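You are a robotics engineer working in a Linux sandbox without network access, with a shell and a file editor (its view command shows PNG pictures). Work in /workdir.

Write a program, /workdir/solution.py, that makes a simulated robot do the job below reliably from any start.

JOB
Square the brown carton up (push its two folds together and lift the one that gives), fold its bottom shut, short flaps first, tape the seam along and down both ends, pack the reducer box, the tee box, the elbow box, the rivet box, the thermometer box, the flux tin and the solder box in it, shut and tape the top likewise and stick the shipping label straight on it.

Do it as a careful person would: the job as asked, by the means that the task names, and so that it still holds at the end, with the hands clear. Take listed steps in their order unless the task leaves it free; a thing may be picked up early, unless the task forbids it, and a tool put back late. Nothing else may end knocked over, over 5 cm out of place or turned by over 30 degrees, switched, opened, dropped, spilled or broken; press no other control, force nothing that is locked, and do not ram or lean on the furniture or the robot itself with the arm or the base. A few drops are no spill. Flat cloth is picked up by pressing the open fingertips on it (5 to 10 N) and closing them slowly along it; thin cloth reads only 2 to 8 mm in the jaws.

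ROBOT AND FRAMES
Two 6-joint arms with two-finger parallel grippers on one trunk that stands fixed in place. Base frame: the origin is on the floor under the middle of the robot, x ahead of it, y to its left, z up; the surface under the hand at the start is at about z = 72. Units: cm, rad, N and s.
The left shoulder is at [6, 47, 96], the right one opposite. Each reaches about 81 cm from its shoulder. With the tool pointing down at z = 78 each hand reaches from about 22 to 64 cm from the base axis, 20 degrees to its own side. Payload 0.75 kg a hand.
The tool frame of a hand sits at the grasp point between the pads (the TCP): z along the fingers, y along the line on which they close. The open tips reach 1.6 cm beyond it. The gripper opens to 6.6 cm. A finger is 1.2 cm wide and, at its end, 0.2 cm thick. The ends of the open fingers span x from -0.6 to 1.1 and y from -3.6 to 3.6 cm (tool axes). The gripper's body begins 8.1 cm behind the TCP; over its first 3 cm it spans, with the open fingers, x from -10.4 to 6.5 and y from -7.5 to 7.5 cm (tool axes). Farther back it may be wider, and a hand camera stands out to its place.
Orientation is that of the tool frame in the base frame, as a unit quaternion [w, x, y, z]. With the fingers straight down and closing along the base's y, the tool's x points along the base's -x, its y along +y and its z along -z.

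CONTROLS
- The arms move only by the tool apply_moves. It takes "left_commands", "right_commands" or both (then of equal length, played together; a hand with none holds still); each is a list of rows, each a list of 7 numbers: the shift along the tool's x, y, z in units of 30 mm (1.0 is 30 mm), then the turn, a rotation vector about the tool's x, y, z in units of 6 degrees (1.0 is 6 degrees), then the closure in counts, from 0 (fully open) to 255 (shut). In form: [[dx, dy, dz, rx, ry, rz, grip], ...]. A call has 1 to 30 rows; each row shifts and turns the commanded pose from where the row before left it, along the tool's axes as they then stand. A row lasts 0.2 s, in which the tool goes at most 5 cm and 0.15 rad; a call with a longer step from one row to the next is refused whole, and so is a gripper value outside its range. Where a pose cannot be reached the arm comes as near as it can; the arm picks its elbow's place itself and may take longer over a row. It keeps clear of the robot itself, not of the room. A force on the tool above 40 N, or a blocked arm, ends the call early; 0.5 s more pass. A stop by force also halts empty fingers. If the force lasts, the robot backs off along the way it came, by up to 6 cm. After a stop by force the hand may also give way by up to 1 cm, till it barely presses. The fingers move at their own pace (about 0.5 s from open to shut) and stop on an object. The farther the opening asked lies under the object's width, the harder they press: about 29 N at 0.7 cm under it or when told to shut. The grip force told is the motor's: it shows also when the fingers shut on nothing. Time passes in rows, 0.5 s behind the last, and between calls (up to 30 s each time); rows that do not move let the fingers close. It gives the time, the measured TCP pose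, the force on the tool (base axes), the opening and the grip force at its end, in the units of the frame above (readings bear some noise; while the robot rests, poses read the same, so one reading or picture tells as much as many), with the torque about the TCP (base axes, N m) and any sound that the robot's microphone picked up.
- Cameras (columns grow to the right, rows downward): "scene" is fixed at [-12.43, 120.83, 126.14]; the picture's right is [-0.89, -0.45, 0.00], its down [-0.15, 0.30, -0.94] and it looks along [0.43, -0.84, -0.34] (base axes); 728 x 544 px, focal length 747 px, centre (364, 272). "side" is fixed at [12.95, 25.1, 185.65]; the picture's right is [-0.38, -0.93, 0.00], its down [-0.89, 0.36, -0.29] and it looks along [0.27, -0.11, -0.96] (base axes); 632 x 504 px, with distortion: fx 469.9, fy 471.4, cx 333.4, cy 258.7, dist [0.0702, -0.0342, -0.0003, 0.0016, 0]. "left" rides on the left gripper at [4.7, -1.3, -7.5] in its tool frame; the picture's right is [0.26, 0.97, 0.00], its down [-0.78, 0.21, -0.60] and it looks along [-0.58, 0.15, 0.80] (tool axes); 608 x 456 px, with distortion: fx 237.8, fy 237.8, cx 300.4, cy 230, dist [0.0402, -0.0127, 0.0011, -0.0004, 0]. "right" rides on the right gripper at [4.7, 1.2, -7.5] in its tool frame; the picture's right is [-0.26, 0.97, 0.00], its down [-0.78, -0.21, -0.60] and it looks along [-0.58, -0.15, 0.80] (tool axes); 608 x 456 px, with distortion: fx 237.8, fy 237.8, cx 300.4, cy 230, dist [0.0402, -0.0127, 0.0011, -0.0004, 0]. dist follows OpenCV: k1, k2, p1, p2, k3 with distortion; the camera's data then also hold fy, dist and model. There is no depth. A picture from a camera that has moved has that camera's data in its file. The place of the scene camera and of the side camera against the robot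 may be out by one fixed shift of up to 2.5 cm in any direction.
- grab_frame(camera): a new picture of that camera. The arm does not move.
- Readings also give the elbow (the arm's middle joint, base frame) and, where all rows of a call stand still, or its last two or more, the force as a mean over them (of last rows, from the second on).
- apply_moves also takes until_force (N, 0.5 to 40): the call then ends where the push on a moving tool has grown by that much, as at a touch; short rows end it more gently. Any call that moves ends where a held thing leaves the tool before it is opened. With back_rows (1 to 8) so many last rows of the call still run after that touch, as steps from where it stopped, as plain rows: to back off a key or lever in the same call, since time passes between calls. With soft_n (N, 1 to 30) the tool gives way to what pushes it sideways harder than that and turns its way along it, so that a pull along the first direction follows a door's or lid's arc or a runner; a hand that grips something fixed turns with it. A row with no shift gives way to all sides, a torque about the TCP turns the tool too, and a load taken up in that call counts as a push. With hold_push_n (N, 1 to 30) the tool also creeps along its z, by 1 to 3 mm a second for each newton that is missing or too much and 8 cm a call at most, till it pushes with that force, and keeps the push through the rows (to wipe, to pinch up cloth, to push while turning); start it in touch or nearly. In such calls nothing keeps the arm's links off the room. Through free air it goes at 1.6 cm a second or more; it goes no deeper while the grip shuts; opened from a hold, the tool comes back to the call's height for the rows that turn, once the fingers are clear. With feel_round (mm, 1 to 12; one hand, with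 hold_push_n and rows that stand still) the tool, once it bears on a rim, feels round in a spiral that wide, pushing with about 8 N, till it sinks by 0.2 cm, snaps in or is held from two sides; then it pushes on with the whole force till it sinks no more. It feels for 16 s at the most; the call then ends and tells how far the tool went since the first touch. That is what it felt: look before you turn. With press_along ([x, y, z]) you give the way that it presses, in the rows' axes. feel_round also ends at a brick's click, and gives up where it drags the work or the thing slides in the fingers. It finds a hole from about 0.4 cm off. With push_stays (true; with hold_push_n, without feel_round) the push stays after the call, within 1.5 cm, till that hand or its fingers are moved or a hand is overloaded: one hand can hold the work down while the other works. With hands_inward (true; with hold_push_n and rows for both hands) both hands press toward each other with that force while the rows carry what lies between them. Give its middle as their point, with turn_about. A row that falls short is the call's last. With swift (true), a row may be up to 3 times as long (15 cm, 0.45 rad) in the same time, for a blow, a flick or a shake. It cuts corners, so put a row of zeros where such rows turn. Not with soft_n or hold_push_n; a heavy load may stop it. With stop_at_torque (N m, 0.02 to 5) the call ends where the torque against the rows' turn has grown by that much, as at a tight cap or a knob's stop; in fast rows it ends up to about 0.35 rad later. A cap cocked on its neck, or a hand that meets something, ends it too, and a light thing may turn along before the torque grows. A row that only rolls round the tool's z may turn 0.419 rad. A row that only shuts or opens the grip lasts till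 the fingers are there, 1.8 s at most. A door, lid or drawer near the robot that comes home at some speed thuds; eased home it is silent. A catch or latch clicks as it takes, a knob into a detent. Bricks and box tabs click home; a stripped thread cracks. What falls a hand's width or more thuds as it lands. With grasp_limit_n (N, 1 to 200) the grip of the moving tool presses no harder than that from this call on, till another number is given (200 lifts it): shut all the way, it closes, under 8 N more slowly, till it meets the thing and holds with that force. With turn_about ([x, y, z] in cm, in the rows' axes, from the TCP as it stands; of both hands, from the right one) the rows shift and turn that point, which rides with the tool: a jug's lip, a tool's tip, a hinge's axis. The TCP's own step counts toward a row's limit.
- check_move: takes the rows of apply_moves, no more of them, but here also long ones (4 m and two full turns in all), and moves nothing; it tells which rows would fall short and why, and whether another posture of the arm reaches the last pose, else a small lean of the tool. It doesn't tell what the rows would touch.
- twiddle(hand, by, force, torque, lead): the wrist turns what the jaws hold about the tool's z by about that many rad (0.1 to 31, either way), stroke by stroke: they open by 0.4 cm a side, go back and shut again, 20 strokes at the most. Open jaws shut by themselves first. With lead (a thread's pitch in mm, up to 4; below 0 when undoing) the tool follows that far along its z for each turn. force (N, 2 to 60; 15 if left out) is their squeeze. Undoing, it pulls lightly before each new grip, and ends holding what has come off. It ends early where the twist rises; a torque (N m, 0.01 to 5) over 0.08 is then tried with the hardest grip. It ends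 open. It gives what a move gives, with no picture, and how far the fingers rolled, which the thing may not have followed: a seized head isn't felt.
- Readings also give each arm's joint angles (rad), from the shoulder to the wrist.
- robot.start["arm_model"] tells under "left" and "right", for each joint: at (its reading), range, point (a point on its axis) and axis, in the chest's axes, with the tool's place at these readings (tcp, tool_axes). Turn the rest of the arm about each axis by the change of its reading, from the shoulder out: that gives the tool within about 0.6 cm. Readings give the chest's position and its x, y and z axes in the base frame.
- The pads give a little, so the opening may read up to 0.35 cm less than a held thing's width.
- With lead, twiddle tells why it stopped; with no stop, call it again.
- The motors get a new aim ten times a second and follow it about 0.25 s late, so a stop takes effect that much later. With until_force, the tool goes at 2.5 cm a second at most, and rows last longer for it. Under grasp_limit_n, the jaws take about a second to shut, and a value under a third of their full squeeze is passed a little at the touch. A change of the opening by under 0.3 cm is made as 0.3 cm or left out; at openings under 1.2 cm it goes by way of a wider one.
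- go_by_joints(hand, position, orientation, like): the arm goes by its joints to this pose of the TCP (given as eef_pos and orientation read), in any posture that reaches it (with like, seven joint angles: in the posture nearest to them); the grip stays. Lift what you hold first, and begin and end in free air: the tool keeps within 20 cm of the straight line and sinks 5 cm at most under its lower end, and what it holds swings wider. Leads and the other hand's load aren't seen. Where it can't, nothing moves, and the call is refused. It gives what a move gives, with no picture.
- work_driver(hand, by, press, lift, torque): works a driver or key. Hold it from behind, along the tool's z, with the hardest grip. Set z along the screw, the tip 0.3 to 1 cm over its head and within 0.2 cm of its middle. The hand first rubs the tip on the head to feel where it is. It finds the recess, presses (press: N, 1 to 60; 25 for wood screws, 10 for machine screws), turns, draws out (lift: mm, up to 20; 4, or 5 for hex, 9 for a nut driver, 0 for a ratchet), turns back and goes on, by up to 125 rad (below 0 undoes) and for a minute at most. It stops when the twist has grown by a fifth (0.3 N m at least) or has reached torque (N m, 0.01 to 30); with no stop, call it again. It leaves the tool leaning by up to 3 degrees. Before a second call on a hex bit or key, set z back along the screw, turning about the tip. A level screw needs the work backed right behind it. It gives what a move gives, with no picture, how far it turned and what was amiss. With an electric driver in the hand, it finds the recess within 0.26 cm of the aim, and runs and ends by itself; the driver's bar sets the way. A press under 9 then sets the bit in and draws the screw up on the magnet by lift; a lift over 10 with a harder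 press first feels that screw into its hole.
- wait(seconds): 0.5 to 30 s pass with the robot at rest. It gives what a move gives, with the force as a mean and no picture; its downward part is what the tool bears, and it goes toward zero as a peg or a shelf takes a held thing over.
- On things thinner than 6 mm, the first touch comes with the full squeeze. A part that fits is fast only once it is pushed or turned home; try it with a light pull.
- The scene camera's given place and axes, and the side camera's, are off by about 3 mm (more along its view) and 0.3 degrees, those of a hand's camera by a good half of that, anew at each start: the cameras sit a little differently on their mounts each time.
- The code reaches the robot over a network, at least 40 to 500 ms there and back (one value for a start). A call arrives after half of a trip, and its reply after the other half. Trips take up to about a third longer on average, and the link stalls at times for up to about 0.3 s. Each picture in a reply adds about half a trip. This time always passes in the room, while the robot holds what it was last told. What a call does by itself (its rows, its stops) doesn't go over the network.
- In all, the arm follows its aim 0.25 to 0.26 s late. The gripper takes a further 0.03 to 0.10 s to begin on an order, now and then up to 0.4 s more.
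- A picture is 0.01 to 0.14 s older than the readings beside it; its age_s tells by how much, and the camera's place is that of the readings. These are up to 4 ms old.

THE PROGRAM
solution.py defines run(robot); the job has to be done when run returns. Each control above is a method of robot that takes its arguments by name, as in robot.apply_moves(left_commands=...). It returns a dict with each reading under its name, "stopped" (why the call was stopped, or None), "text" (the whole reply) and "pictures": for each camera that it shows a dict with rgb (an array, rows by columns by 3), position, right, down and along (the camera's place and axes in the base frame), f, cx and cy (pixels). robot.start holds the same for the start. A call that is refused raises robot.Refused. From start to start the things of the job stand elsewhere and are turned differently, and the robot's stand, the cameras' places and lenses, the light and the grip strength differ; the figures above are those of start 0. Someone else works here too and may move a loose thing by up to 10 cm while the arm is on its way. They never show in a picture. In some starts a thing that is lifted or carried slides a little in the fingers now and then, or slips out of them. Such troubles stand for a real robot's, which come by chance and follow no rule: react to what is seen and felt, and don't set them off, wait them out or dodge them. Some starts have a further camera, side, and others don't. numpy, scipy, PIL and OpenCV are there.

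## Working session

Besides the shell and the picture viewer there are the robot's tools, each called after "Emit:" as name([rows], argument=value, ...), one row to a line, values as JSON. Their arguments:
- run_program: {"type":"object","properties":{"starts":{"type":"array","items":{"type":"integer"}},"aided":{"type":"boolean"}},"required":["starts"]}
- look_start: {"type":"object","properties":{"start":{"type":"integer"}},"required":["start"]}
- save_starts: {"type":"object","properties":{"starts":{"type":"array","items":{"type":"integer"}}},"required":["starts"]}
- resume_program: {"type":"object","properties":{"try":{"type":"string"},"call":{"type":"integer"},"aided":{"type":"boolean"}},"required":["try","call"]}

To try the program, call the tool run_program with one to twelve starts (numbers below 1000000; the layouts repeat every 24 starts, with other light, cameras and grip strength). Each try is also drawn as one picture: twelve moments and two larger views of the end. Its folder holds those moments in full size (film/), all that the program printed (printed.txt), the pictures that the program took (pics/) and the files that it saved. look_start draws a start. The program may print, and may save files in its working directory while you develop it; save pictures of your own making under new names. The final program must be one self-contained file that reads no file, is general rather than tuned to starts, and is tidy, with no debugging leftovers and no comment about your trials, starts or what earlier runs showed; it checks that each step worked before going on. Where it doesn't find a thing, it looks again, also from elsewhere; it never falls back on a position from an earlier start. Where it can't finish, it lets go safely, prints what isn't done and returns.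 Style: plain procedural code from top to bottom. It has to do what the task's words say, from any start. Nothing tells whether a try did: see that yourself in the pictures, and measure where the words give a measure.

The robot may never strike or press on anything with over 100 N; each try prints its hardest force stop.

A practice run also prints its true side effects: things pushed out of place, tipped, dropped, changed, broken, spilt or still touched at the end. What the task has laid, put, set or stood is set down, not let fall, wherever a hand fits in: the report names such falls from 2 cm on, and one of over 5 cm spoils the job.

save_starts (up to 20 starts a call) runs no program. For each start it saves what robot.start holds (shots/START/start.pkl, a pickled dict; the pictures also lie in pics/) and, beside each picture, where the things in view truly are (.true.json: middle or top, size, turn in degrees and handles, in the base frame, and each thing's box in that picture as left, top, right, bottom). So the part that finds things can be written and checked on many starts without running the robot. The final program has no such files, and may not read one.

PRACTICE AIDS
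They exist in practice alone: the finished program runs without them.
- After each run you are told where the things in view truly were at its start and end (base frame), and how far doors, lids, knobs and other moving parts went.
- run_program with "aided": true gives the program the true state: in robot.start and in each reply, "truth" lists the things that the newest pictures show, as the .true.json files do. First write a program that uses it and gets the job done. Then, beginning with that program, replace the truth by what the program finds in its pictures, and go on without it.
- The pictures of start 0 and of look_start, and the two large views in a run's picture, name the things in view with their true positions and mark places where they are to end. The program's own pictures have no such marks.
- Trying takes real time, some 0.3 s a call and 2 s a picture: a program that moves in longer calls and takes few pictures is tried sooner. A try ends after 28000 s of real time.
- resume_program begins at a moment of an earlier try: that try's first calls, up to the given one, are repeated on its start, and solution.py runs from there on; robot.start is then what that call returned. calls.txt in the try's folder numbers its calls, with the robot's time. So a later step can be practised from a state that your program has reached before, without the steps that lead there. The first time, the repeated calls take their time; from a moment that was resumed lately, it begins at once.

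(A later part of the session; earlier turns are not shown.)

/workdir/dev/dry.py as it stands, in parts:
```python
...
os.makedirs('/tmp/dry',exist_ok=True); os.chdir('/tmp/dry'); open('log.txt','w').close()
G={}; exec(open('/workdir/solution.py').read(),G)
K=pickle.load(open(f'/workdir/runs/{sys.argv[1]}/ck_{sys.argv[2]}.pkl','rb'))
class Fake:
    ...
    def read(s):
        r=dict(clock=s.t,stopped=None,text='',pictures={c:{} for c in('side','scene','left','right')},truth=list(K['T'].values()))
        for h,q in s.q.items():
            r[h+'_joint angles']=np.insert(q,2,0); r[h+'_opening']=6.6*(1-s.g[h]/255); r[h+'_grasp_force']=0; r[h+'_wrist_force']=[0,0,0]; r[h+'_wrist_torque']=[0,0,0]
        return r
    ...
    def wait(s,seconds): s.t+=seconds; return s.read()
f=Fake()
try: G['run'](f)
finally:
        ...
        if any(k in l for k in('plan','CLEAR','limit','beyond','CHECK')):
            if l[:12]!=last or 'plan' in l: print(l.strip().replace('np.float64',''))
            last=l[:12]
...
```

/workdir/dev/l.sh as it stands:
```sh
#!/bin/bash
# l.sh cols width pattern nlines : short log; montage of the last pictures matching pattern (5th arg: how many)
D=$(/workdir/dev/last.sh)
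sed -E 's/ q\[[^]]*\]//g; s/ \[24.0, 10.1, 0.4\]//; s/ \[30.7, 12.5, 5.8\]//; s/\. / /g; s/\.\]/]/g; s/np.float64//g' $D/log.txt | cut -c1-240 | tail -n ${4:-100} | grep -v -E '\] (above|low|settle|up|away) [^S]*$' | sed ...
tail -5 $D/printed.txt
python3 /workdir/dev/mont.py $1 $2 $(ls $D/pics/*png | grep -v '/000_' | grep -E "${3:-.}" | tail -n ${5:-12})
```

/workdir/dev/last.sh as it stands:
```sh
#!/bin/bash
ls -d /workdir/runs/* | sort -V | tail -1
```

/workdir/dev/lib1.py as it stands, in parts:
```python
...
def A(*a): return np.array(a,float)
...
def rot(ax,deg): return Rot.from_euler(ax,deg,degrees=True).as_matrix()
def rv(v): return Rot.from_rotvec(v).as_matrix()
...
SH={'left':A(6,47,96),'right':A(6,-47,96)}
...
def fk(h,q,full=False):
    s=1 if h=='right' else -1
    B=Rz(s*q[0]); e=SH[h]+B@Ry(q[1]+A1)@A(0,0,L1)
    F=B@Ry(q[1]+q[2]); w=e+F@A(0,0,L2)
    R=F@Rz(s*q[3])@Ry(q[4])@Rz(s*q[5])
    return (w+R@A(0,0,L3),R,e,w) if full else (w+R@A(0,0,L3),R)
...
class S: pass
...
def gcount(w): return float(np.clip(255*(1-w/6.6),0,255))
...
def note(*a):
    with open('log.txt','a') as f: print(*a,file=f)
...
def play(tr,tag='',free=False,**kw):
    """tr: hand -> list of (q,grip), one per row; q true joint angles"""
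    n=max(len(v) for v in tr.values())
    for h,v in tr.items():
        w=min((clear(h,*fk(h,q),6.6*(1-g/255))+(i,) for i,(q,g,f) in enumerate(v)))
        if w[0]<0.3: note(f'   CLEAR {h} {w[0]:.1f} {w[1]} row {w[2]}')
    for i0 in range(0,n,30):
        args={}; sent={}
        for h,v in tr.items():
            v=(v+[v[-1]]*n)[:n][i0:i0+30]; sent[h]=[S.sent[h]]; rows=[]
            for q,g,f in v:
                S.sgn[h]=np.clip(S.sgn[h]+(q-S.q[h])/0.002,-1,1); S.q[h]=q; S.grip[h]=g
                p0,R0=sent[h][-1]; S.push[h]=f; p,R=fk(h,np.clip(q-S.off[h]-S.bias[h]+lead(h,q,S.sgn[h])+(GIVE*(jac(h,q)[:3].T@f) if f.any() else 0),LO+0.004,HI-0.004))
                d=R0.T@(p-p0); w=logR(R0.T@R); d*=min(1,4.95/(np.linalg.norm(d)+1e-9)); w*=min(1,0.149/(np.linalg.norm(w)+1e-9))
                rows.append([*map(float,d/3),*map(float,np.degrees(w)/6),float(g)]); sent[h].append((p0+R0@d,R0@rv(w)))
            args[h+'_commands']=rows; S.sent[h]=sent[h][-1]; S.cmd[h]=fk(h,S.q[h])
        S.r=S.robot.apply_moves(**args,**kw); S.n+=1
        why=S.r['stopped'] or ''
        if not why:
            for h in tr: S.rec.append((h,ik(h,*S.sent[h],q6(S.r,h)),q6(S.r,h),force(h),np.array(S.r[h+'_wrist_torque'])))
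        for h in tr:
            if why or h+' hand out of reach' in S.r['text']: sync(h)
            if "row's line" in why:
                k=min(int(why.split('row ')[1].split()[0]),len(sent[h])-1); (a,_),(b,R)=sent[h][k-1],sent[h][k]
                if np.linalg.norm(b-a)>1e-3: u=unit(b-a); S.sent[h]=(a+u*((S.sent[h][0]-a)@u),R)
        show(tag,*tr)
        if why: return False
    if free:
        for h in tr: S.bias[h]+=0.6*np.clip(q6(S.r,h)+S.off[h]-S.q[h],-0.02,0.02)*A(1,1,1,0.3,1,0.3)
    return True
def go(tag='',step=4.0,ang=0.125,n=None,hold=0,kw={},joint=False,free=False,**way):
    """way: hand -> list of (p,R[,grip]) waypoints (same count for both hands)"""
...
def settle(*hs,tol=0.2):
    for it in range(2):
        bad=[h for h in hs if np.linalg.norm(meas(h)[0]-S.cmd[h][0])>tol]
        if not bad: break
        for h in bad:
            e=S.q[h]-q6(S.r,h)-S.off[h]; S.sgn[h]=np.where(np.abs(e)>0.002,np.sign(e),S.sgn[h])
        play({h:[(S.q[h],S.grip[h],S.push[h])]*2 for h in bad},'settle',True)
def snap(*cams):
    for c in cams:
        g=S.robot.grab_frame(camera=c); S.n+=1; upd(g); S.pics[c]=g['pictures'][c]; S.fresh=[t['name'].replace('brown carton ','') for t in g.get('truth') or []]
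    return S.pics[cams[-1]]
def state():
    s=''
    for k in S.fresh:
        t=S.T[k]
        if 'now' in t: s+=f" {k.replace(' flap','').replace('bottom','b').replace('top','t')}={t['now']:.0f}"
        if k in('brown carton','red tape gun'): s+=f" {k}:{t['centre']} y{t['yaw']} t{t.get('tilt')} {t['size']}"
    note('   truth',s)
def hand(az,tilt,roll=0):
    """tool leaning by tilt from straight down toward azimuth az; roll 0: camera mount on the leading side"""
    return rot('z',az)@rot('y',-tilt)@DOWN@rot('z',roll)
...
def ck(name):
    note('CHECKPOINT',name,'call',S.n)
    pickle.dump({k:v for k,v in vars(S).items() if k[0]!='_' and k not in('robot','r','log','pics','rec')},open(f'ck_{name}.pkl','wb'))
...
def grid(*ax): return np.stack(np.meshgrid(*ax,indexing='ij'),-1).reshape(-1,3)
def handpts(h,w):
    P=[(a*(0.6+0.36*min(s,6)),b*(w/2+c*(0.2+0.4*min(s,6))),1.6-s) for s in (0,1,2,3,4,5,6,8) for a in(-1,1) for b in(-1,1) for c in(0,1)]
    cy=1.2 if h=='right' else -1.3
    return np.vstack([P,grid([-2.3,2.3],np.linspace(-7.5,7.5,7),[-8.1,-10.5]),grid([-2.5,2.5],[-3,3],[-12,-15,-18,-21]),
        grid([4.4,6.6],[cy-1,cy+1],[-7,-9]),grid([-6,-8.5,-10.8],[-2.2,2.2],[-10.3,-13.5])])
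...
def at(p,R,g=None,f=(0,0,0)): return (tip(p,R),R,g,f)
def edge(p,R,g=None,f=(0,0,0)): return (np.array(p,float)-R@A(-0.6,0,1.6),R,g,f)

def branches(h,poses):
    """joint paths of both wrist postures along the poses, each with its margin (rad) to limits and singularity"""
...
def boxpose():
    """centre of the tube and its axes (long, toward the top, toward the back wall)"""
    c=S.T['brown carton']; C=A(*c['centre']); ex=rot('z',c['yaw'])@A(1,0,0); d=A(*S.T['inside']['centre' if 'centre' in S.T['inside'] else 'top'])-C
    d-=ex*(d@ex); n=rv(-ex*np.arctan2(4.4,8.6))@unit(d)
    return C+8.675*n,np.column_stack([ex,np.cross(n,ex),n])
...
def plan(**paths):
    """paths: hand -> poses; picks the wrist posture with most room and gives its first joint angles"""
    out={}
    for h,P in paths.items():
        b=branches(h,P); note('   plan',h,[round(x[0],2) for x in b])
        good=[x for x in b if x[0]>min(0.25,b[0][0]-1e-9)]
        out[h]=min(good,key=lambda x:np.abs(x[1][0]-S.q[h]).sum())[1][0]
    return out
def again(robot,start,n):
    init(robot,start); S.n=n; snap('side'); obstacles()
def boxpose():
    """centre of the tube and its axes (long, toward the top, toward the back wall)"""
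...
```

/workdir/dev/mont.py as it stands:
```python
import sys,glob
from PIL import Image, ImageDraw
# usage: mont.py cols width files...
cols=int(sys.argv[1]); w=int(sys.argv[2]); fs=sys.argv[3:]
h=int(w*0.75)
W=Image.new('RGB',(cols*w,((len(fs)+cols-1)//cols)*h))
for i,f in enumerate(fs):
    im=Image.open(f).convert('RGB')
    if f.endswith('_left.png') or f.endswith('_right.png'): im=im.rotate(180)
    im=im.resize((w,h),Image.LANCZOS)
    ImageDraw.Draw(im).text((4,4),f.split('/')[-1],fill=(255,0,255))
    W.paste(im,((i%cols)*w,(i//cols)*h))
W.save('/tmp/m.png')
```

```bash
cd /workdir
cat > dev/e15.py <<'E'
class Box:
    def __init__(b,O,az): b.O=np.array(O,float); b.az=az; b.X=rot('z',az)@A(1,0,0); b.Y=np.cross(b.X,Z)
    def p(b,x,y,z): return b.O+x*b.X+y*b.Y+z*Z
def seen():
    O,B=boxpose(); az=S.T['brown carton']['yaw']%180
    return Box(O+5.05*Z,az)
def fork(b,th,r,w,y=-0.17,f=0,e=7):
    T=rv(np.cross(b.Y,Z)*np.radians(th))
    return at(b.p(e,8.5,0)+T@(-y*b.Y+r*Z),T@hand(b.az+180,15),gcount(w),-f*Z)
def farflap(b,a,r,f=0,up=0):
    t=np.radians(a); s,c=np.sin(t),np.cos(t)
    return at(b.p(-12+r*s-0.6*c,1,-0.35+r*c+0.45*s+up),hand(b.az-90,np.interp(a,[0,90],[40,28])),255,-f*Z)
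def backflap(b,a,r,f=0,d=0):
    t=np.radians(a); s,c=np.sin(t),np.cos(t); n=0.35+d; R=hand(b.az+125,35)
    return edge(b.p(7.5,8.5-r*s+n*c,r*c+n*s)-3.4*(rot('z',35)@b.X),R,0,-f*Z)
def frontflap(b,a,r,f=0,d=0):
    t=np.radians(a); s,c=np.sin(t),np.cos(t); n=0.35+d
    return edge(b.p(-4,-8.5+r*s-n*c,r*c+n*s),hand(b.az-90,np.interp(a,[0,90],[55,35])),255,-f*Z)
def run(robot):
    again(robot,8,87)
    b=seen(); b2=Box((41,1,b.O[2]),150); note(b.O,b.az)
    mid=[Box(b.O+(b2.O-b.O)*s,b.az+(150-b.az)*s) for s in np.linspace(0,1,5)]
    arc=[(-14,7),(15,7),(40,6.8),(65,6.2),(93,5.5)]
    q=plan(left=[fork(b,0,10,4)]+[fork(m,0,0,0) for m in mid]+[fork(b2,55,0,0),fork(b2,55,4,2,e=16)],right=[farflap(b2,*arc[0],up=5)]+[farflap(b2,*a) for a in arc]+[frontflap(b2,0,7),frontflap(b2,90,6)])
    go('up',left=(S.cmd['left'][0]+A(0,4,12),),right=(S.cmd['right'][0]+A(0,-8,12),))
    go('above',joint=q,free=True,left=fork(b,0,10.5,4,0.3),right=(farflap(b2,*arc[0],up=5)[0]+A(0,-15,3),farflap(b2,*arc[0])[1],255))
    go('low',free=True,step=2,left=fork(b,0,5,4,0.3)); settle('left')
    go('press',step=1,left=fork(b,0,0,2.5,0.3,2))
    go('pinch',n=3,hold=2,left=fork(b,0,0,0,f=1)); snap('side'); state()
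    go('yaw',step=1.5,ang=0.09,left=[fork(m,0,0.2,0) for m in mid[1:]]); snap('side'); state()
    ck('yawed')
    b=seen(); note(b.O,b.az)
    go('low',free=True,right=[farflap(b,*arc[0],up=5),farflap(b,*arc[0])])
    go('fold',step=1.2,right=[farflap(b,*a) for a in arc[1:]],left=fork(b2,0,0,0,f=3)); snap('side'); state()
    go('fold',step=0.5,ang=0.08,left=fork(b2,57,0,0,f=3)); snap('side'); state()
    ck('first')
    go('off',right=farflap(b,70,5,up=10))
    go('open',n=3,left=fork(b2,55,0.5,2,y=0)); go('out',step=2,left=[fork(b2,50,3.8,2.5,y=0),fork(b2,40,4.5,2.5,y=0),fork(b2,40,4.5,2.5,y=0,e=17)]); snap('side'); state()
    b=seen()
    q=plan(left=[backflap(b,20,7,d=4),backflap(b,90,6.5)])
    go('above',left=fork(b2,20,12,2.5,y=0,e=17))
    go('above',joint=q,free=True,left=(backflap(b,20,7,d=3)[0]+6*Z,backflap(b,20,7)[1],0),right=(frontflap(b,-10,7,d=2)[0]+7*Z,frontflap(b,-10,7)[1]))
    go('low',free=True,left=backflap(b,20,7,d=1),right=frontflap(b,-10,7,d=1))
    ck('beside')
    go('back',step=0.8,left=[backflap(b,30,7,1),backflap(b,45,7,3)]); snap('side'); state()
    go('back',step=0.8,left=[backflap(b,60,7,3),backflap(b,75,6.8,3),backflap(b,90,6.5,10)]); snap('side'); state()
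    b=seen()
    go('front',step=1,right=[frontflap(b,a,r,f) for a,r,f in((0,7,0),(20,7,1),(40,7,2),(60,6.7,3),(75,6.4,3),(90,6,10))]); snap('side'); state()
    ck('both')
    go('shift',step=1,left=[backflap(b,90,6.5,0,0.8),backflap(b,90,10.4,0,0.8),backflap(b,90,10.4,15)]); snap('side'); state()
    go('off',right=frontflap(b,90,0,0,12)); snap('side','scene'); state()
    ck('held')
E
cat dev/lib1.py dev/e15.py > solution.py; python3 dev/dry.py 025_start8 free
```

```text
plan left [-9]
time 0Traceback (most recent call last):
  File "/workdir/dev/dry.py", line 25, in <module>
    try: G['run'](f)
         ~~~~~~~~^^^
  File "<string>", line 286, in run
  File "<string>", line 251, in plan
  File "<string>", line 251, in <lambda>
TypeError: 'NoneType' object is not subscriptable
```

```bash
cd /workdir; sed -i 's/T@hand(b.az+180,15)/T@hand(b.az+180,15+1.6*r*(th<1))/' dev/e15.py; cat dev/lib1.py dev/e15.py > solution.py
cat > /tmp/p.py <<'E'
import re
s=open('/workdir/solution.py').read()
s=s.replace("    ck('yawed')\n","    ck('yawed'); globals()['seen']=lambda: b2\n")
open('/workdir/solution.py','w').write(s)
E
python3 /tmp/p.py; python3 dev/dry.py 025_start8 free; cat dev/lib1.py dev/e15.py > solution.py
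```

```text
plan left [(0.41), (-1.07)]
plan right [(0.51), (-0.02)]
CHECKPOINT yawed call 99
CHECKPOINT first call 104
plan left [(0.94), (0.39)]
CHECKPOINT beside call 111
CHECKPOINT held call 122
time 53
```

Emit:
resume_program(try="025_start8", call=87, aided=true)

```text
start 8: the program ran to its end; ended at 219 s after 35 calls; force stops 2, the hardest at 41 N; side effects: carton back is still touched; carton left bottom is still touched; carton back bottom is still touched; carton does not stay where it was left; picture: runs/032_start8/film.png
truly, at the start (base frame, cm): brown carton middle [45.4, 2.7, 72.2], turned -90.0 degrees; reducer box middle [32.1, 45.3, 75.2], turned 9.0 degrees; brown carton inside top [41.0, 2.7, 80.8], turned -90.0 degrees; tee box middle [42.4, 46.7, 74.8], turned 4.0 degrees; elbow box middle [33.1, 37.6, 74.6], turned 8.0 degrees; rivet box middle [43.5, 39.0, 74.5], turned 11.0 degrees; thermometer box middle [34.2, 29.9, 74.7], turned 5.0 degrees; flux tin middle [44.5, 31.2, 74.6], turned 7.0 degrees; solder box middle [35.2, 22.1, 75.0], turned 10.0 degrees; shipping label middle [54.9, -49.4, 80.7], turned -80.0 degrees; brown carton front bottom flap middle [36.1, 2.7, 72.2], turned to 0.0 degrees (shut 90.0, open 0.0); brown carton left bottom flap middle [36.4, 6.2, 72.9], turned to 0.0 degrees (shut 90.0, open 0.0); brown carton back bottom flap middle [36.1, -14.3, 73.2], turned to 0.0 degrees (shut 90.0, open 0.0); brown carton left wall middle [45.4, 6.2, 72.9], turned to 2.0 degrees (shut 90.0, open 0.0); order board middle [38.8, 34.4, 72.6], turned 7.0 degrees; brown carton back wall middle [45.5, -14.3, 73.2], turned to 178.0 degrees (shut 90.0, open 0.0)
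truly, at the end (base frame, cm): brown carton middle [31.9, -2.7, 81.6], turned -18.0 degrees; reducer box middle [32.1, 45.3, 75.2], turned 9.0 degrees; brown carton inside top [32.7, 2.6, 89.7], turned -18.0 degrees; tee box middle [42.4, 46.7, 74.8], turned 4.0 degrees; elbow box middle [33.1, 37.6, 74.6], turned 8.0 degrees; rivet box middle [43.5, 39.0, 74.5], turned 11.0 degrees; thermometer box middle [34.2, 29.9, 74.7], turned 5.0 degrees; flux tin middle [44.5, 31.2, 74.6], turned 7.0 degrees; solder box middle [35.6, 22.6, 75.0], turned 18.0 degrees; shipping label middle [54.9, -49.4, 80.7], turned -80.0 degrees; brown carton back bottom flap middle [39.7, 5.5, 98.8], turned to -15.4 degrees (shut 90.0, open 0.0); brown carton left bottom flap middle [26.5, 1.5, 90.3], turned to 58.8 degrees (shut 90.0, open 0.0); brown carton back wall middle [41.7, 8.7, 90.3], turned to 113.3 degrees (shut 90.0, open 0.0); brown carton left wall middle [25.3, 6.8, 84.7], turned to 66.7 degrees (shut 90.0, open 0.0); brown carton right bottom flap middle [45.2, -4.0, 94.9], turned to 15.7 degrees (shut 90.0, open 0.0); brown carton back top flap middle [44.0, 13.1, 82.3], turned to -2.9 degrees (shut 90.0, open 0.0)
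truly, parts that move: brown carton front bottom flap turns from 90 (shut) to 0 (open) degrees: 0 at the start, -29.7 to 0 on the way, -29.7 at the end; brown carton left bottom flap turns from 90 (shut) to 0 (open) degrees: 0 at the start, 0 to 85.9 on the way, 58.8 at the end; brown carton back bottom flap turns from 90 (shut) to 0 (open) degrees: 0 at the start, -15.4 to 3.2 on the way, -15.4 at the end; brown carton left wall turns from 90 (shut) to 0 (open) degrees: 2 at the start, 2 to 92 on the way, 66.7 at the end; brown carton back wall turns from 90 (shut) to 0 (open) degrees: 178 at the start, 88 to 178 on the way, 113.3 at the end; brown carton right wall turns from 90 (shut) to 0 (open) degrees: 86.9 at the start, 67 to 87.3 on the way, 67 at the end; brown carton right bottom flap turns from 90 (shut) to 0 (open) degrees: -0 at the start, -0 to 40.7 on the way, 15.7 at the end; brown carton left top flap turns from 90 (shut) to 0 (open) degrees: 0 at the start, 0 to 0 on the way, 0 at the end
```

```bash
cd /workdir; dev/l.sh 3 450 'side|scene' 100 6
```

```text
[39.32 -3.97 90.65] 92.0
   plan left [(0.37), (-1.07)]
   plan right [(0.4), (-0.0)]
[95 173] press l p[47.4 3.5 92.9] d[0.1 -0.2 0.7] a1 F[-7 7 4] o2.5
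[96 175] pinch l p[47.5 3.6 92.8] d[-0.2 -0.2 0.6] a1 F[-9 8 3] o0.3
   truth  C:[30.1, -3.8, 85.7] y-89.0 t90 left b=72 left wall=87 back t=1
[98 178] yaw l p[39.2 12.4 92.6] d[0.3 0.2 0.3] a1 F[6 -6 1] o0.3
   truth  C:[36.4, -6.1, 85.8] y-31.0 t90 left b=72 left wall=87
CHECKPOINT yawed call 99
[41.2   1.1  90.85] 149.0
[101 184] fold r p[49.5 -3.8 95.7] d[2.6 -1.7 3.6] a5 F[-2 -10 19] l p[39.2 12.6 92.7] d[0.3 0.4 0.5] a0 F[-2 5 8] o0.2
   truth  C:[36.6, -6.0, 85.6] y-30.0 t90 right b=40 left b=72 right wall=87 left wall=87
[103 187] fold l p[38.9 12.2 95.5] d[0 0 0] a0 F[-4 -0 13] o0.5 STOP row 7 (left hand):  41 N (th
   truth  C:[37.8, -4.6, 85.0] y-28.0 t78 right b=41 back b=1 left b=74 right wall=87 left wall=87
CHECKPOINT first call 104
[105 189] off r p[49.8 -5.4 107.1] d[2.1 -2.8 3.1] a5 F[2 1 -3]
[106 191] open l p[37.4 8.4 95.3] d[0 0 0] a0 F[-2 -2 7] o3.9 STOP row 3 (left hand):  40 N (th
[107 194] out l p[29.1 13.3 96.1] d[0.8 -0.4 0.8] a7 F[2 -7 12] o3.1
   truth  C:[37.1, -3.3, 86.2] y-3.0 t80 back b=3 left b=86 left wall=92 right b=19 front b=-10
   plan left [(0.64), (-0.05)]
[109 197] above l p[28.6 13.1 101.9] d[0 0 0] a0 F[-0 0 -0] o2.5 STOP row 3 (left hand): the held thing left the tool; the commanded pose i
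CHECKPOINT beside call 111
[112 203] back l p[32.2 12.5 99 ] d[0.1 0 0.1] a1 F[-3 4 4] o6.6
   truth  C:[32.4, 1.1, 83.8] y-18.0 t65 back b=-1 left b=61 right b=19 left wall=80 front b=-14
[114 206] back l p[32.5 10.6 95.6] d[0.6 -0.1 1.6] a2 F[-1 4 24] o6.6
   truth  C:[32.1, -1.2, 82.8] y-18.0 t66 back b=-4 left b=63 right b=19 left wall=73 front b=-30
[116 211] front r p[40.6 -1.1 92.3] d[1.5 -1.5 -0.6] a3 F[-5 -5 2]
   truth  C:[32.1, -1.2, 82.8] y-18.0 t66 right b=12 back b=-4 left b=63 right wall=73 front b=-30
CHECKPOINT both call 117
[118 216] shift l p[32.8 7.9 95.3] d[1.1 -0.3 2.5] a4 F[-2 5 30] o6.6
   truth  C:[31.9, -2.6, 81.6] y-18.0 t60 right b=16 back b=-15 right wall=67 left b=59 left wall=67
[120 218] off r p[38.6 -6.5 105.3] d[1.3 -1.2 0.5] a2 F[1 0 -3]
   truth  C:[31.9, -2.6, 81.6] y-18.0 t60 back b=-15 left b=59 left wall=67 right b=16 back t=-3
CHECKPOINT held call 122
```

View /tmp/m.png

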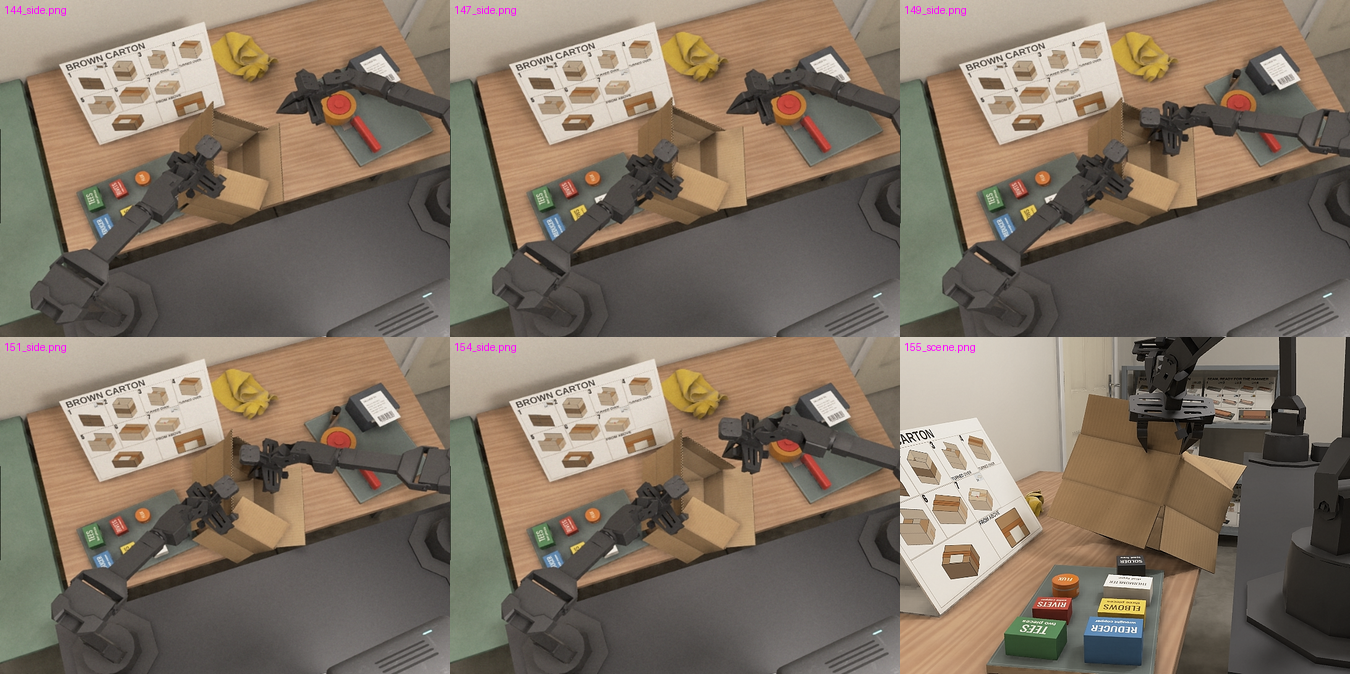

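```bash
cd /workdir
cat >> dev/lib1.py <<'E'

class Box:
    """O: middle of the upper hinge plane; X along the seam toward the left hand's end; Y toward the back flap"""
    def __init__(b,O,az): b.O=np.array(O,float); b.az=az; b.X=rot('z',az)@A(1,0,0); b.Y=np.cross(b.X,Z)
    def p(b,x,y,z): return b.O+x*b.X+y*b.Y+z*Z
    def pts(b,left=0,right=0,back=0,front=0):
        P=[]
        for s,a,half,off,U,V in((1,left,8.2,12,b.X,b.Y),(-1,right,8.2,12,b.X,b.Y),(1,back,11.7,8.5,b.Y,b.X),(-1,front,11.7,8.5,b.Y,b.X)):
            t=np.radians(a)
            for v in np.linspace(-half,half,25):
                P+=[b.O+s*U*(off+0.17-r*np.sin(t))+v*V+r*np.cos(t)*Z for r in (0,2,4,6,7,8,8.5)]+[b.O+s*U*(off+0.35)+v*V-d*Z for d in(2,4,6,8,10)]
        return np.array(P)
def seen():
    O,B=boxpose(); az=S.T['brown carton']['yaw']%180
    return Box(O+5.05*Z,az)
def parts(h):
    cy=1.2 if h=='right' else -1.3
    return dict(rail=((-2.5,-7.5,-10.7),(2.5,7.5,-8.1)),cube=((4.2,cy-1.2,-9.4),(6.6,cy+1.2,-6.8)),link=((2.5,cy-1.2,-10.7),(5.5,cy+1.2,-8.5)),mount=((-10.8,-2.4,-13.8),(-2.5,2.4,-10.2)),body=((-2.8,-3,-22),(2.8,3,-10.5)))
def bclear(h,p,R,P):
    Q=(P-p)@R; out=[]
    for k,(lo,hi) in parts(h).items():
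        d=np.maximum(A(*lo)-Q,Q-A(*hi)); out.append((round(float((np.linalg.norm(np.maximum(d,0),axis=1)+np.minimum(d.max(1),0)).min()),1),k))
    return min(out)
def hclear(l,r):
    P=np.vstack([grid(*[np.linspace(a,b,5) for a,b in zip(lo,hi)]) for lo,hi in parts('right').values()]+[handpts('right',3)[:64]])@r[1].T+r[0]
    return bclear('left',l[0],l[1],P)
E
cat > /tmp/s3.py <<'E'
exec(open('/workdir/dev/lib1.py').read())
S.off={h:np.zeros(6) for h in SH}
def fork(b,th,s=1,side=1,z=-1,w=2.3,lean=32,e=8.5):
    T=rv(np.cross(side*b.Y,Z)*np.radians(th)); R=T@hand(b.az+(180 if s>0 else 0),lean)
    return at(b.p(s*e,side*8.5,z)+T@(side*b.Y*w/2),R)
for az in (100,120,135,150):
  res=[]
  for la in range(0,91,15):
   for tilt in (20,30,40,50):
    for roll in (0,90,-90,180):
     for yl in (1,2.5):
      m=9;c=9
      for x,top in((37,90.65),(44,90.65),(44,82.5)):
        b=Box((x,3,top),az); P=[]
        for a,r in((-14,7),(40,6.8),(93,5.5)):
            t=np.radians(a); s_,c_=np.sin(t),np.cos(t)
            P.append(at(b.p(-12+r*s_-0.6*c_,yl,-0.35+r*c_+0.45*s_),hand(az-90+la,tilt+(10 if a<0 else 5 if a<50 else 0))@rot('z',roll)))
            c=min(c,bclear('right',*P[-1][:2],b.pts(a,a))[0])
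        c=min(c,bclear('right',*P[-1][:2],b.pts(90,90,45))[0],hclear(fork(b,50),P[-1])[0])
        m=min(m,branches('right',P)[0][0])
        if m<0 or c<0: break
      if m>0.1 and c>0.3: res.append((round(min(c,2),1),round(m,2),la,tilt,roll,yl))
  print(az,[tuple(map(float,r)) for r in sorted(res,reverse=True)[:6]])
  for x in (37,44):
    b=Box((x,3,90.65),az); P=[fork(b,0,z=10),fork(b,0),fork(b,50)]
    print('   left fork',round(branches('left',P)[0][0],2),[bclear('left',*fork(b,t)[:2],b.pts(100,90,max(t-7,0))) for t in(0,25,50,60)])
E
python3 /tmp/s3.py
```

```text
100 [(2.0, 0.55, 60.0, 40.0, 90.0, 2.5), (2.0, 0.51, 60.0, 30.0, 90.0, 2.5), (2.0, 0.49, 75.0, 30.0, 90.0, 1.0), (2.0, 0.47, 60.0, 20.0, 90.0, 1.0), (2.0, 0.43, 75.0, 20.0, 90.0, 1.0), (2.0, 0.42, 60.0, 20.0, 90.0, 2.5)]
   left fork 0.2 [(-0.1, 'rail'), (0.1, 'rail'), (0.1, 'rail'), (-0.4, 'rail')]
   left fork 0.12 [(-0.1, 'rail'), (0.1, 'rail'), (0.1, 'rail'), (-0.4, 'rail')]
120 [(2.0, 0.37, 60.0, 40.0, 90.0, 2.5), (2.0, 0.33, 60.0, 30.0, 90.0, 2.5), (2.0, 0.32, 60.0, 20.0, 90.0, 1.0), (2.0, 0.29, 75.0, 30.0, 90.0, 1.0), (2.0, 0.24, 60.0, 20.0, 90.0, 2.5), (2.0, 0.23, 75.0, 20.0, 90.0, 1.0)]
   left fork 0.52 [(-0.1, 'rail'), (0.1, 'rail'), (0.1, 'rail'), (-0.4, 'rail')]
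   left fork 0.53 [(-0.1, 'rail'), (0.1, 'rail'), (0.1, 'rail'), (-0.4, 'rail')]
135 [(1.7, 0.25, 45.0, 30.0, 90.0, 2.5), (1.4, 0.3, 45.0, 40.0, 90.0, 2.5), (1.4, 0.2, 30.0, 20.0, 0.0, 2.5), (1.2, 0.26, 0.0, 20.0, 0.0, 2.5), (0.9, 0.25, 15.0, 20.0, 0.0, 2.5), (0.6, 0.32, 45.0, 50.0, 90.0, 2.5)]
   left fork 0.59 [(-0.1, 'rail'), (0.1, 'rail'), (0.1, 'rail'), (-0.4, 'rail')]
   left fork 0.67 [(-0.1, 'rail'), (0.1, 'rail'), (0.1, 'rail'), (-0.4, 'rail')]
150 []
   left fork 0.71 [(-0.1, 'rail'), (0.1, 'rail'), (0.1, 'rail'), (-0.4, 'rail')]
   left fork 0.7 [(-0.1, 'rail'), (0.1, 'rail'), (0.1, 'rail'), (-0.4, 'rail')]
```

```bash
cd /workdir; python3 - <<'E'
s=open('dev/lib1.py').read()
s=s.replace("        if w[0]<0.3: note(f'   CLEAR {h} {w[0]:.1f} {w[1]} row {w[2]}')\n","        if w[0]<0.3: note(f'   CLEAR {h} {w[0]:.1f} {w[1]} row {w[2]}')\n        if getattr(S,'P',None) is not None:\n            w=min(bclear(h,*fk(h,q),S.P)+(i,) for i,(q,g,f) in enumerate(v))\n            if w[0]<0.4: note(f'   BOXCLEAR {tag} {h} {w}')\n")
s=s.replace("    for i0 in range(0,n,30):","    w=min(hclear(*[fk(h,tr[h][min(i,len(tr[h])-1)][0] if h in tr else S.q[h]) for h in SH])+(i,) for i in range(n))\n    if w[0]<1: note(f'   HANDCLEAR {tag} {w}')\n    for i0 in range(0,n,30):")
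open('dev/lib1.py','w').write(s)
s=open('dev/dry.py').read()
s=s.replace("if l[:12]!=last or 'plan' in l","if l[:12]!=last or 'plan' in l or 'XCLEAR' in l or 'DCLEAR' in l").replace("f=Fake()\n","f=Fake(); G['DRY']=True\n")
open('dev/dry.py','w').write(s)
E
cat > dev/e15.py <<'E'
DRY=False
def fork(b,th,z,w,r=0,f=0,e=8.8,y=0):
    T=rv(np.cross(b.Y,Z)*np.radians(th))
    return at(b.p(e,8.5-y,z)+T@(w/2*b.Y+r*Z),T@hand(b.az+180,37),gcount(w-0.3),-f*Z)
def farflap(b,a,r,f=0,up=0):
    t=np.radians(a); s,c=np.sin(t),np.cos(t)
    return at(b.p(-12+r*s-0.6*c,2.5,-0.35+r*c+0.45*s+up),hand(b.az-45,np.interp(a,[0,90],[42,33]))@rot('z',90),255,-f*Z)
def backflap(b,a,r,f=0,d=0):
    t=np.radians(a); s,c=np.sin(t),np.cos(t); n=0.35+d; R=hand(b.az+125,35)
    return edge(b.p(7.5,8.5-r*s+n*c,r*c+n*s)-3.4*(rot('z',35)@b.X),R,0,-f*Z)
def frontflap(b,a,r,f=0,d=0):
    t=np.radians(a); s,c=np.sin(t),np.cos(t); n=0.35+d
    return edge(b.p(-4,-8.5+r*s-n*c,r*c+n*s),hand(b.az-90,np.interp(a,[0,90],[55,35])),255,-f*Z)
def run(robot):
    again(robot,8,87)
    b=seen(); b2=Box((41,3,b.O[2]),135); note(b.O,b.az); S.P=b.pts(57)
    mid=[Box(b.O+(b2.O-b.O)*s,b.az+(b2.az-b.az)*s) for s in np.linspace(0,1,5)]
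    look=(lambda: b2) if DRY else seen
    arc=[(-14,7),(15,7),(40,6.8),(65,6.2),(95,5.5)]
    q=plan(left=[fork(b,0,10,4)]+[fork(m,0,0,0) for m in mid]+[fork(b2,55,0,0),fork(b2,55,4,2,e=16)],right=[farflap(b2,*arc[0],up=5)]+[farflap(b2,*a) for a in arc]+[frontflap(b2,0,7),frontflap(b2,90,6)])
    go('up',left=(S.cmd['left'][0]+A(0,4,12),),right=(S.cmd['right'][0]+A(0,-8,12),))
    go('above',joint=q,free=True,left=fork(b,0,10.5,4,y=2),right=(farflap(b2,*arc[0],up=5)[0]+A(0,-18,0),farflap(b2,*arc[0])[1],255))
    S.P=b.pts(100)
    go('low',free=True,step=2,left=fork(b,0,4,4,y=2)); settle('left')
    go('press',step=1,left=fork(b,0,-0.9,3,y=1.6,f=2))
    go('pinch',n=3,hold=2,left=fork(b,0,-0.9,0.35,f=1)); snap('side'); state()
    S.P=None
    go('yaw',step=1.5,ang=0.09,left=[fork(m,0,-0.7,0.35) for m in mid[1:]]); go('set',n=2,left=fork(b2,0,-0.9,0.35,f=3)); snap('side'); state()
    ck('yawed')
    b=look(); note(b.O,b.az); S.P=b.pts(100,0)
    go('low',free=True,right=[farflap(b,*arc[0],up=5),farflap(b,*arc[0])]); S.P=b.pts(100,90)
    go('fold',step=1.2,right=[farflap(b,*a) for a in arc[1:]],left=fork(b2,0,-0.9,0.35,f=3)); snap('side'); state()
    go('fork',n=3,left=fork(b2,5,-0.9,2.3,f=3))
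    go('fold',step=0.5,ang=0.08,left=fork(b2,30,-0.9,2.3,f=3)); snap('side'); state()
    if 1: go('fold',step=0.5,ang=0.08,left=fork(b2,57,-0.7,1.8,f=3)); snap('side'); state()
    ck('first'); S.P=b.pts(90,90,45)
    go('off',right=farflap(b,70,5,up=10))
    go('out',step=1.5,left=[fork(b2,50,0,2.3,r=3),fork(b2,35,0,2.3,r=4.5,y=1),fork(b2,35,0,2.3,r=5,e=15,y=1)]); snap('side'); state()
    b=look(); S.P=b.pts(90,90,25)
    q=plan(left=[backflap(b,20,7,d=4),backflap(b,90,6.5)])
    go('above',left=fork(b2,20,0,2.3,r=12,e=15))
    go('above',joint=q,free=True,left=(backflap(b,20,7,d=3)[0]+6*Z,backflap(b,20,7)[1],0),right=(frontflap(b,-10,7,d=2)[0]+7*Z,frontflap(b,-10,7)[1]))
    go('low',free=True,left=backflap(b,20,7,d=1),right=frontflap(b,-10,7,d=1))
    ck('beside'); S.P=b.pts(90,90,90)
    go('back',step=0.8,left=[backflap(b,30,7,1),backflap(b,45,7,3)]); snap('side'); state()
    if not DRY and S.T['back bottom flap']['now']<36: return
    go('back',step=0.8,left=[backflap(b,60,7,3),backflap(b,75,6.8,3),backflap(b,90,6.5,10)]); snap('side'); state()
    b=look(); S.P=b.pts(90,90,90,90)
    go('front',step=1,right=[frontflap(b,a,r,f) for a,r,f in((0,7,0),(20,7,1),(40,7,2),(60,6.7,3),(75,6.4,3),(90,6,10))]); snap('side'); state()
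    ck('both')
    go('shift',step=1,left=[backflap(b,90,6.5,0,0.8),backflap(b,90,10.4,0,0.8),backflap(b,90,10.4,15)]); snap('side'); state()
    go('off',right=frontflap(b,90,0,0,12)); snap('side','scene'); state()
    ck('held')
E
cat dev/lib1.py dev/e15.py > solution.py; python3 dev/dry.py 025_start8 free
```

```text
plan left [(0.64), (-1.56)]
plan right [(0.32), (-0.81)]
CHECKPOINT yawed call 100
CHECKPOINT first call 108
beyond reach right [ 47.5  -2.  107.9] 0.8999999999999999
plan left [(0.78), (0.44)]
CHECKPOINT beside call 114
CHECKPOINT held call 125
time 55
```

```bash
cd /workdir; cat >> dev/lib1.py <<'E'
def back(w,d,up=0): return (w[0]-d*w[1][:,2]+up*Z,)+tuple(w[1:3])
E
sed -i "s/go('off',right=farflap(b,70,5,up=10))/go('off',right=back(S.cmd['right'],11))/" dev/e15.py; cat dev/lib1.py dev/e15.py > solution.py; python3 dev/dry.py 025_start8 free
```

```text
plan left [(0.64), (-1.56)]
plan right [(0.32), (-0.81)]
CHECKPOINT yawed call 100
CHECKPOINT first call 108
plan left [(0.78), (0.44)]
CHECKPOINT beside call 114
CHECKPOINT held call 125
time 55
```

Emit:
resume_program(try="025_start8", call=87, aided=true)

```text
start 8: the program ran to its end; ended at 211 s after 28 calls; force stops 0; side effects: carton back bottom is still touched; picture: runs/033_start8/film.png
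truly, at the start (base frame, cm): brown carton middle [45.4, 2.7, 72.2], turned -90.0 degrees; reducer box middle [32.1, 45.3, 75.2], turned 9.0 degrees; brown carton inside top [41.0, 2.7, 80.8], turned -90.0 degrees; tee box middle [42.4, 46.7, 74.8], turned 4.0 degrees; elbow box middle [33.1, 37.6, 74.6], turned 8.0 degrees; rivet box middle [43.5, 39.0, 74.5], turned 11.0 degrees; thermometer box middle [34.2, 29.9, 74.7], turned 5.0 degrees; flux tin middle [44.5, 31.2, 74.6], turned 7.0 degrees; solder box middle [35.2, 22.1, 75.0], turned 10.0 degrees; shipping label middle [54.9, -49.4, 80.7], turned -80.0 degrees; brown carton front bottom flap middle [36.1, 2.7, 72.2], turned to 0.0 degrees (shut 90.0, open 0.0); brown carton left bottom flap middle [36.4, 6.2, 72.9], turned to 0.0 degrees (shut 90.0, open 0.0); brown carton back bottom flap middle [36.1, -14.3, 73.2], turned to 0.0 degrees (shut 90.0, open 0.0); brown carton left wall middle [45.4, 6.2, 72.9], turned to 2.0 degrees (shut 90.0, open 0.0); order board middle [38.8, 34.4, 72.6], turned 7.0 degrees; brown carton back wall middle [45.5, -14.3, 73.2], turned to 178.0 degrees (shut 90.0, open 0.0)
truly, at the end (base frame, cm): brown carton middle [35.2, -6.6, 85.6], turned -44.0 degrees; reducer box middle [32.1, 45.3, 75.2], turned 9.0 degrees; brown carton inside top [41.2, -0.4, 90.1], turned -44.0 degrees; tee box middle [42.4, 46.7, 74.8], turned 4.0 degrees; elbow box middle [33.1, 37.6, 74.6], turned 8.0 degrees; rivet box middle [43.5, 39.0, 74.5], turned 11.0 degrees; thermometer box middle [34.2, 29.9, 74.7], turned 5.0 degrees; flux tin middle [44.5, 31.2, 74.6], turned 7.0 degrees; solder box middle [35.1, 22.6, 75.0], turned 16.0 degrees; shipping label middle [54.9, -49.4, 80.7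], turned -80.0 degrees; brown carton back bottom flap middle [47.2, 5.6, 95.0], turned to 3.7 degrees (shut 90.0, open 0.0); brown carton left bottom flap middle [35.1, 5.5, 92.6], turned to 57.6 degrees (shut 90.0, open 0.0); brown carton right bottom flap middle [47.4, -6.2, 92.3], turned to 62.9 degrees (shut 90.0, open 0.0); brown carton front bottom flap middle [35.2, -6.7, 95.0], turned to -1.2 degrees (shut 90.0, open 0.0); brown carton back wall middle [47.4, 5.8, 85.6], turned to 90.7 degrees (shut 90.0, open 0.0); brown carton left wall middle [32.5, 8.0, 85.6], turned to 89.3 degrees (shut 90.0, open 0.0)
truly, parts that move: brown carton front bottom flap turns from 90 (shut) to 0 (open) degrees: 0 at the start, -1.3 to 0 on the way, -1.2 at the end; brown carton left bottom flap turns from 90 (shut) to 0 (open) degrees: 0 at the start, 0 to 84.9 on the way, 57.6 at the end; brown carton back bottom flap turns from 90 (shut) to 0 (open) degrees: 0 at the start, -3.4 to 19.5 on the way, 3.7 at the end; brown carton left wall turns from 90 (shut) to 0 (open) degrees: 2 at the start, 2 to 90.8 on the way, 89.3 at the end; brown carton back wall turns from 90 (shut) to 0 (open) degrees: 178 at the start, 89.2 to 178 on the way, 90.7 at the end; brown carton right wall turns from 90 (shut) to 0 (open) degrees: 86.9 at the start, 86.9 to 90.8 on the way, 89.2 at the end; brown carton right bottom flap turns from 90 (shut) to 0 (open) degrees: -0 at the start, -0 to 80 on the way, 62.9 at the end; brown carton left top flap turns from 90 (shut) to 0 (open) degrees: 0 at the start, 0 to 0 on the way, 0 at the end
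```

```bash
cd /workdir; dev/l.sh 3 450 'side|scene' 100 6
```

```text
[39.32 -3.97 90.65] 92.0
   plan left [(0.48), (-1.66)]
   plan right [(0.26), (-1.36)]
[94 172] press l p[47.6 5.8 92.8] d[0.3 -0.3 1.8] a2 F[2 -1 13] o2.7
[95 174] pinch l p[48 5.8 92.6] d[0.3 -0.3 1.6] a2 F[-6 5 6] o0.3
   truth  C:[30.7, -4.0, 85.7] y-88.0 t90 left b=73 left wall=87
[97 178] yaw l p[40.6 16 92.5] d[0.3 -0.1 1.2] a2 F[6 -4 4] o0.3
[98 179] set l p[40.6 16 92.4] d[0.4 -0 1.4] a2 F[1 1 14] o0.3
   truth  C:[34.9, -2.9, 85.8] y-45.0 t90 left b=73 left wall=87
CHECKPOINT yawed call 99
[41.35  2.95 90.85] 135.0
[101 184] fold r p[49.3 -2 93.5] d[1.6 -1.3 1.7] a3 F[2 -3 12] l p[40.7 16 92.5] d[0.5 -0.1 1.4] a2 F[1 -0 11] o0.3
   truth  C:[34.6, -2.8, 85.6] y-46.0 t90 right b=69 right wall=87 left b=73 back b=-1 left wall=87
[103 187] fork l p[41 16.2 92.5] d[0.1 -0.4 1.4] a2 F[2 -2 11] o2.0
[104 189] fold l p[40.7 16.1 92.8] d[0.3 -0.1 1.4] a3 F[-3 6 13] o2.1
   truth  C:[35.2, -3.4, 85.6] y-46.0 t90 right b=76 right wall=90 left b=81 back b=11 left wall=90
[106 192] fold l p[40.1 15.9 93.1] d[0 0 0] a0 F[-2 1 0] o2.1 STOP row 6 (left hand): the arm was blocked; the commanded pose is now the
   truth  C:[36.0, -3.9, 85.6] y-46.0 t89 right b=80 right wall=91 left b=84 back b=18 left wall=91
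CHECKPOINT first call 107
[108 194] off r p[49 -8.5 102.2] d[1.3 -1.8 1.1] a3 F[5 2 -2]
[109 198] out l p[33.5 17.6 96.4] d[0.3 -0.1 -0.1] a4 F[4 -4 -2] o2.0
   truth  C:[35.5, -6.8, 85.6] y-43.0 t90 right b=70 left b=58 left wall=89 front b=-1 back b=5 right wall=89
   plan left [(0.74), (0.45)]
[112 203] above l p[44.3 4.8 113.8] d[0 0 0] a0 F[-4 4 -0] o6.6 r p[45.5 -10.5 103.8] d[10.5 2.8 -0.8] a42 F[6 5 1] SHORT n: row 9 (row 9: the arm can't take that pose from this posture; short by 0.4 cm and 0.035 rad)
[113 204] low l p[44.4 4.9 113.9] d[0 0 0] a0 F[-4 4 -1] o6.6 r p[44.6 -9.8 102.8] d[9 2.8 5.1] a42 F[6 5 1] SHORT n: row 1 (row 1: the arm can't take that pose from this posture; short by 2.2 cm and 0.14 rad)
CHECKPOINT beside call 113
[114 210] back l p[42.9 8.3 97.4] d[0.8 -0 0.6] a2 F[2 3 19] o6.6
   truth  C:[35.2, -6.6, 85.6] y-44.0 t90 back b=4 left b=58 right b=63 front b=-1 left wall=89
```

View /tmp/m.png

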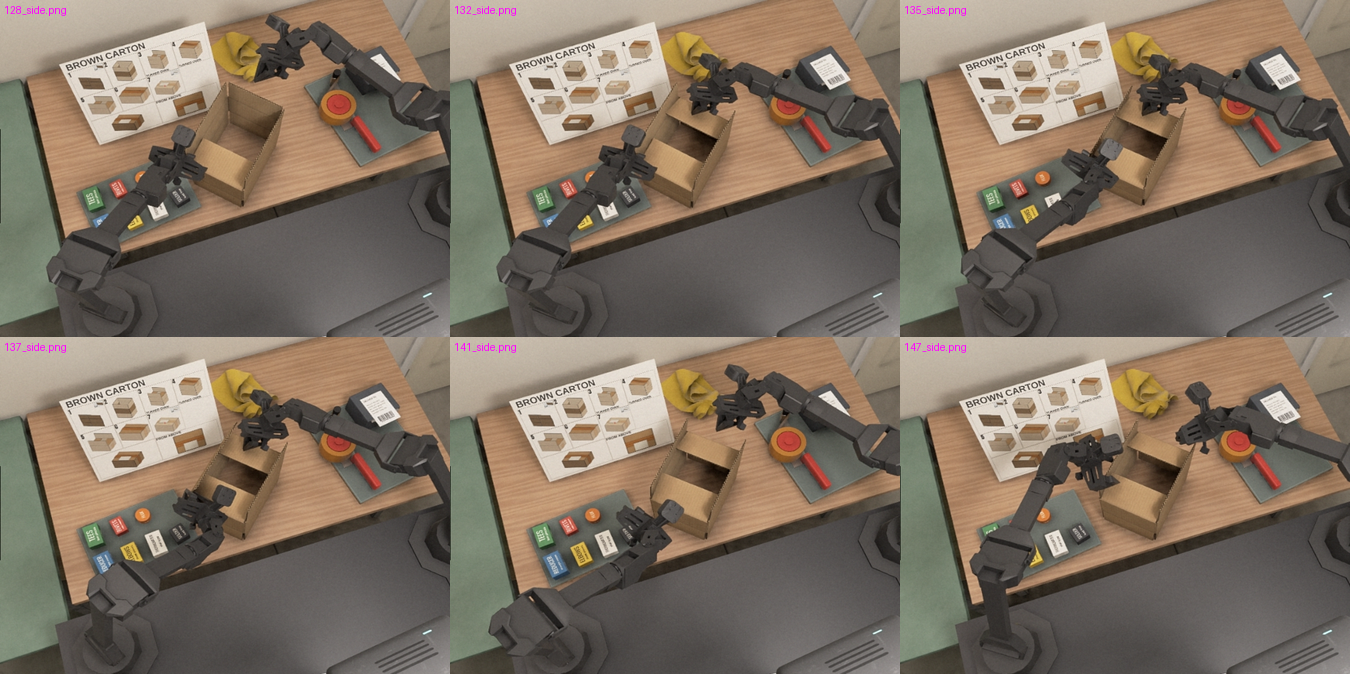

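```bash
cd /workdir
grep -E '^\[(108|109|110|111|112|113)' runs/033_start8/log.txt | grep -o -E '^\[[0-9]+| r p.*' | cut -c1-220
```

```text
[108
 r p[49. -8.5 102.2] d[1.3 -1.8 1.1] a3 F[5. 2. -2.] o0.0 q[0.6 0.5 1. 0.4 1.3 0.5]
[109
[111
[112
 r p[45.5 -10.5 103.8] d[10.5 2.8 -0.8] a42 F[6. 5. 1.] o0.0 q[0.7 0.2 1.5 0.1 0.9 0.4] SHORT n: row 9 (row 9: the arm can't take that pose from this posture; short by 0.4 cm and 0.035 rad)
[113
 r p[44.6 -9.8 102.8] d[9. 2.8 5.1] a42 F[6. 5. 1.] o0.0 q[0.7 0.2 1.5 0.1 0.8 0.4] SHORT n: row 1 (row 1: the arm can't take that pose from this posture; short by 2.2 cm and 0.14 rad)
```

```bash
cd /workdir; grep -E '^\[(109|111|112|113|114)' runs/033_start8/log.txt | grep -o -E '^\[[0-9]+[^r]*r?[a-z]* l p[^r]*' | cut -c1-160; tail -12 runs/033_start8/calls.txt | cut -c1-330
```

```text
[109 198] out l p[33.5 17.6 96.4] d[0.3 -0.1 -0.1] a4 F[4. -4. -2.] o2.0 q[1.2 -0. 2.2 -1.2 0.8 0.8]
[111 200] above l p[33.5 17.3 103.2] d[0.2 -0.6 -0.3] a4 F[1. 0. -3.] o2.0 q[1.1 -0.2 2. -0.7 0.8 0.4]
[112 203] above l p[44.3 4.8 113.8] d[0. 0. 0.] a0 F[-4. 4. -0.] o6.6 q[0.9 0.1 1.7 -0.5 0.1 -0.1] 
[113 204] low l p[44.4 4.9 113.9] d[0. 0. 0.] a0 F[-4. 4. -1.] o6.6 q[0.9 0.1 1.7 -0.1 0.1 -0.4] 
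[114 210] back l p[42.9 8.3 97.4] d[0.8 -0. 0.6] a2 F[2. 3. 19.] o6.6 q[0.6 0.4 1.4 0.6 1.1 -1.3]
104 189.2 s apply_moves
105 189.6 s grab_frame
106 192.3 s apply_moves
107 192.7 s grab_frame
108 194.4 s apply_moves
109 197.5 s apply_moves
110 197.9 s grab_frame
111 199.7 s apply_moves
112 202.8 s apply_moves
113 204.4 s apply_moves
114 210.3 s apply_moves
115 210.7 s grab_frame
```

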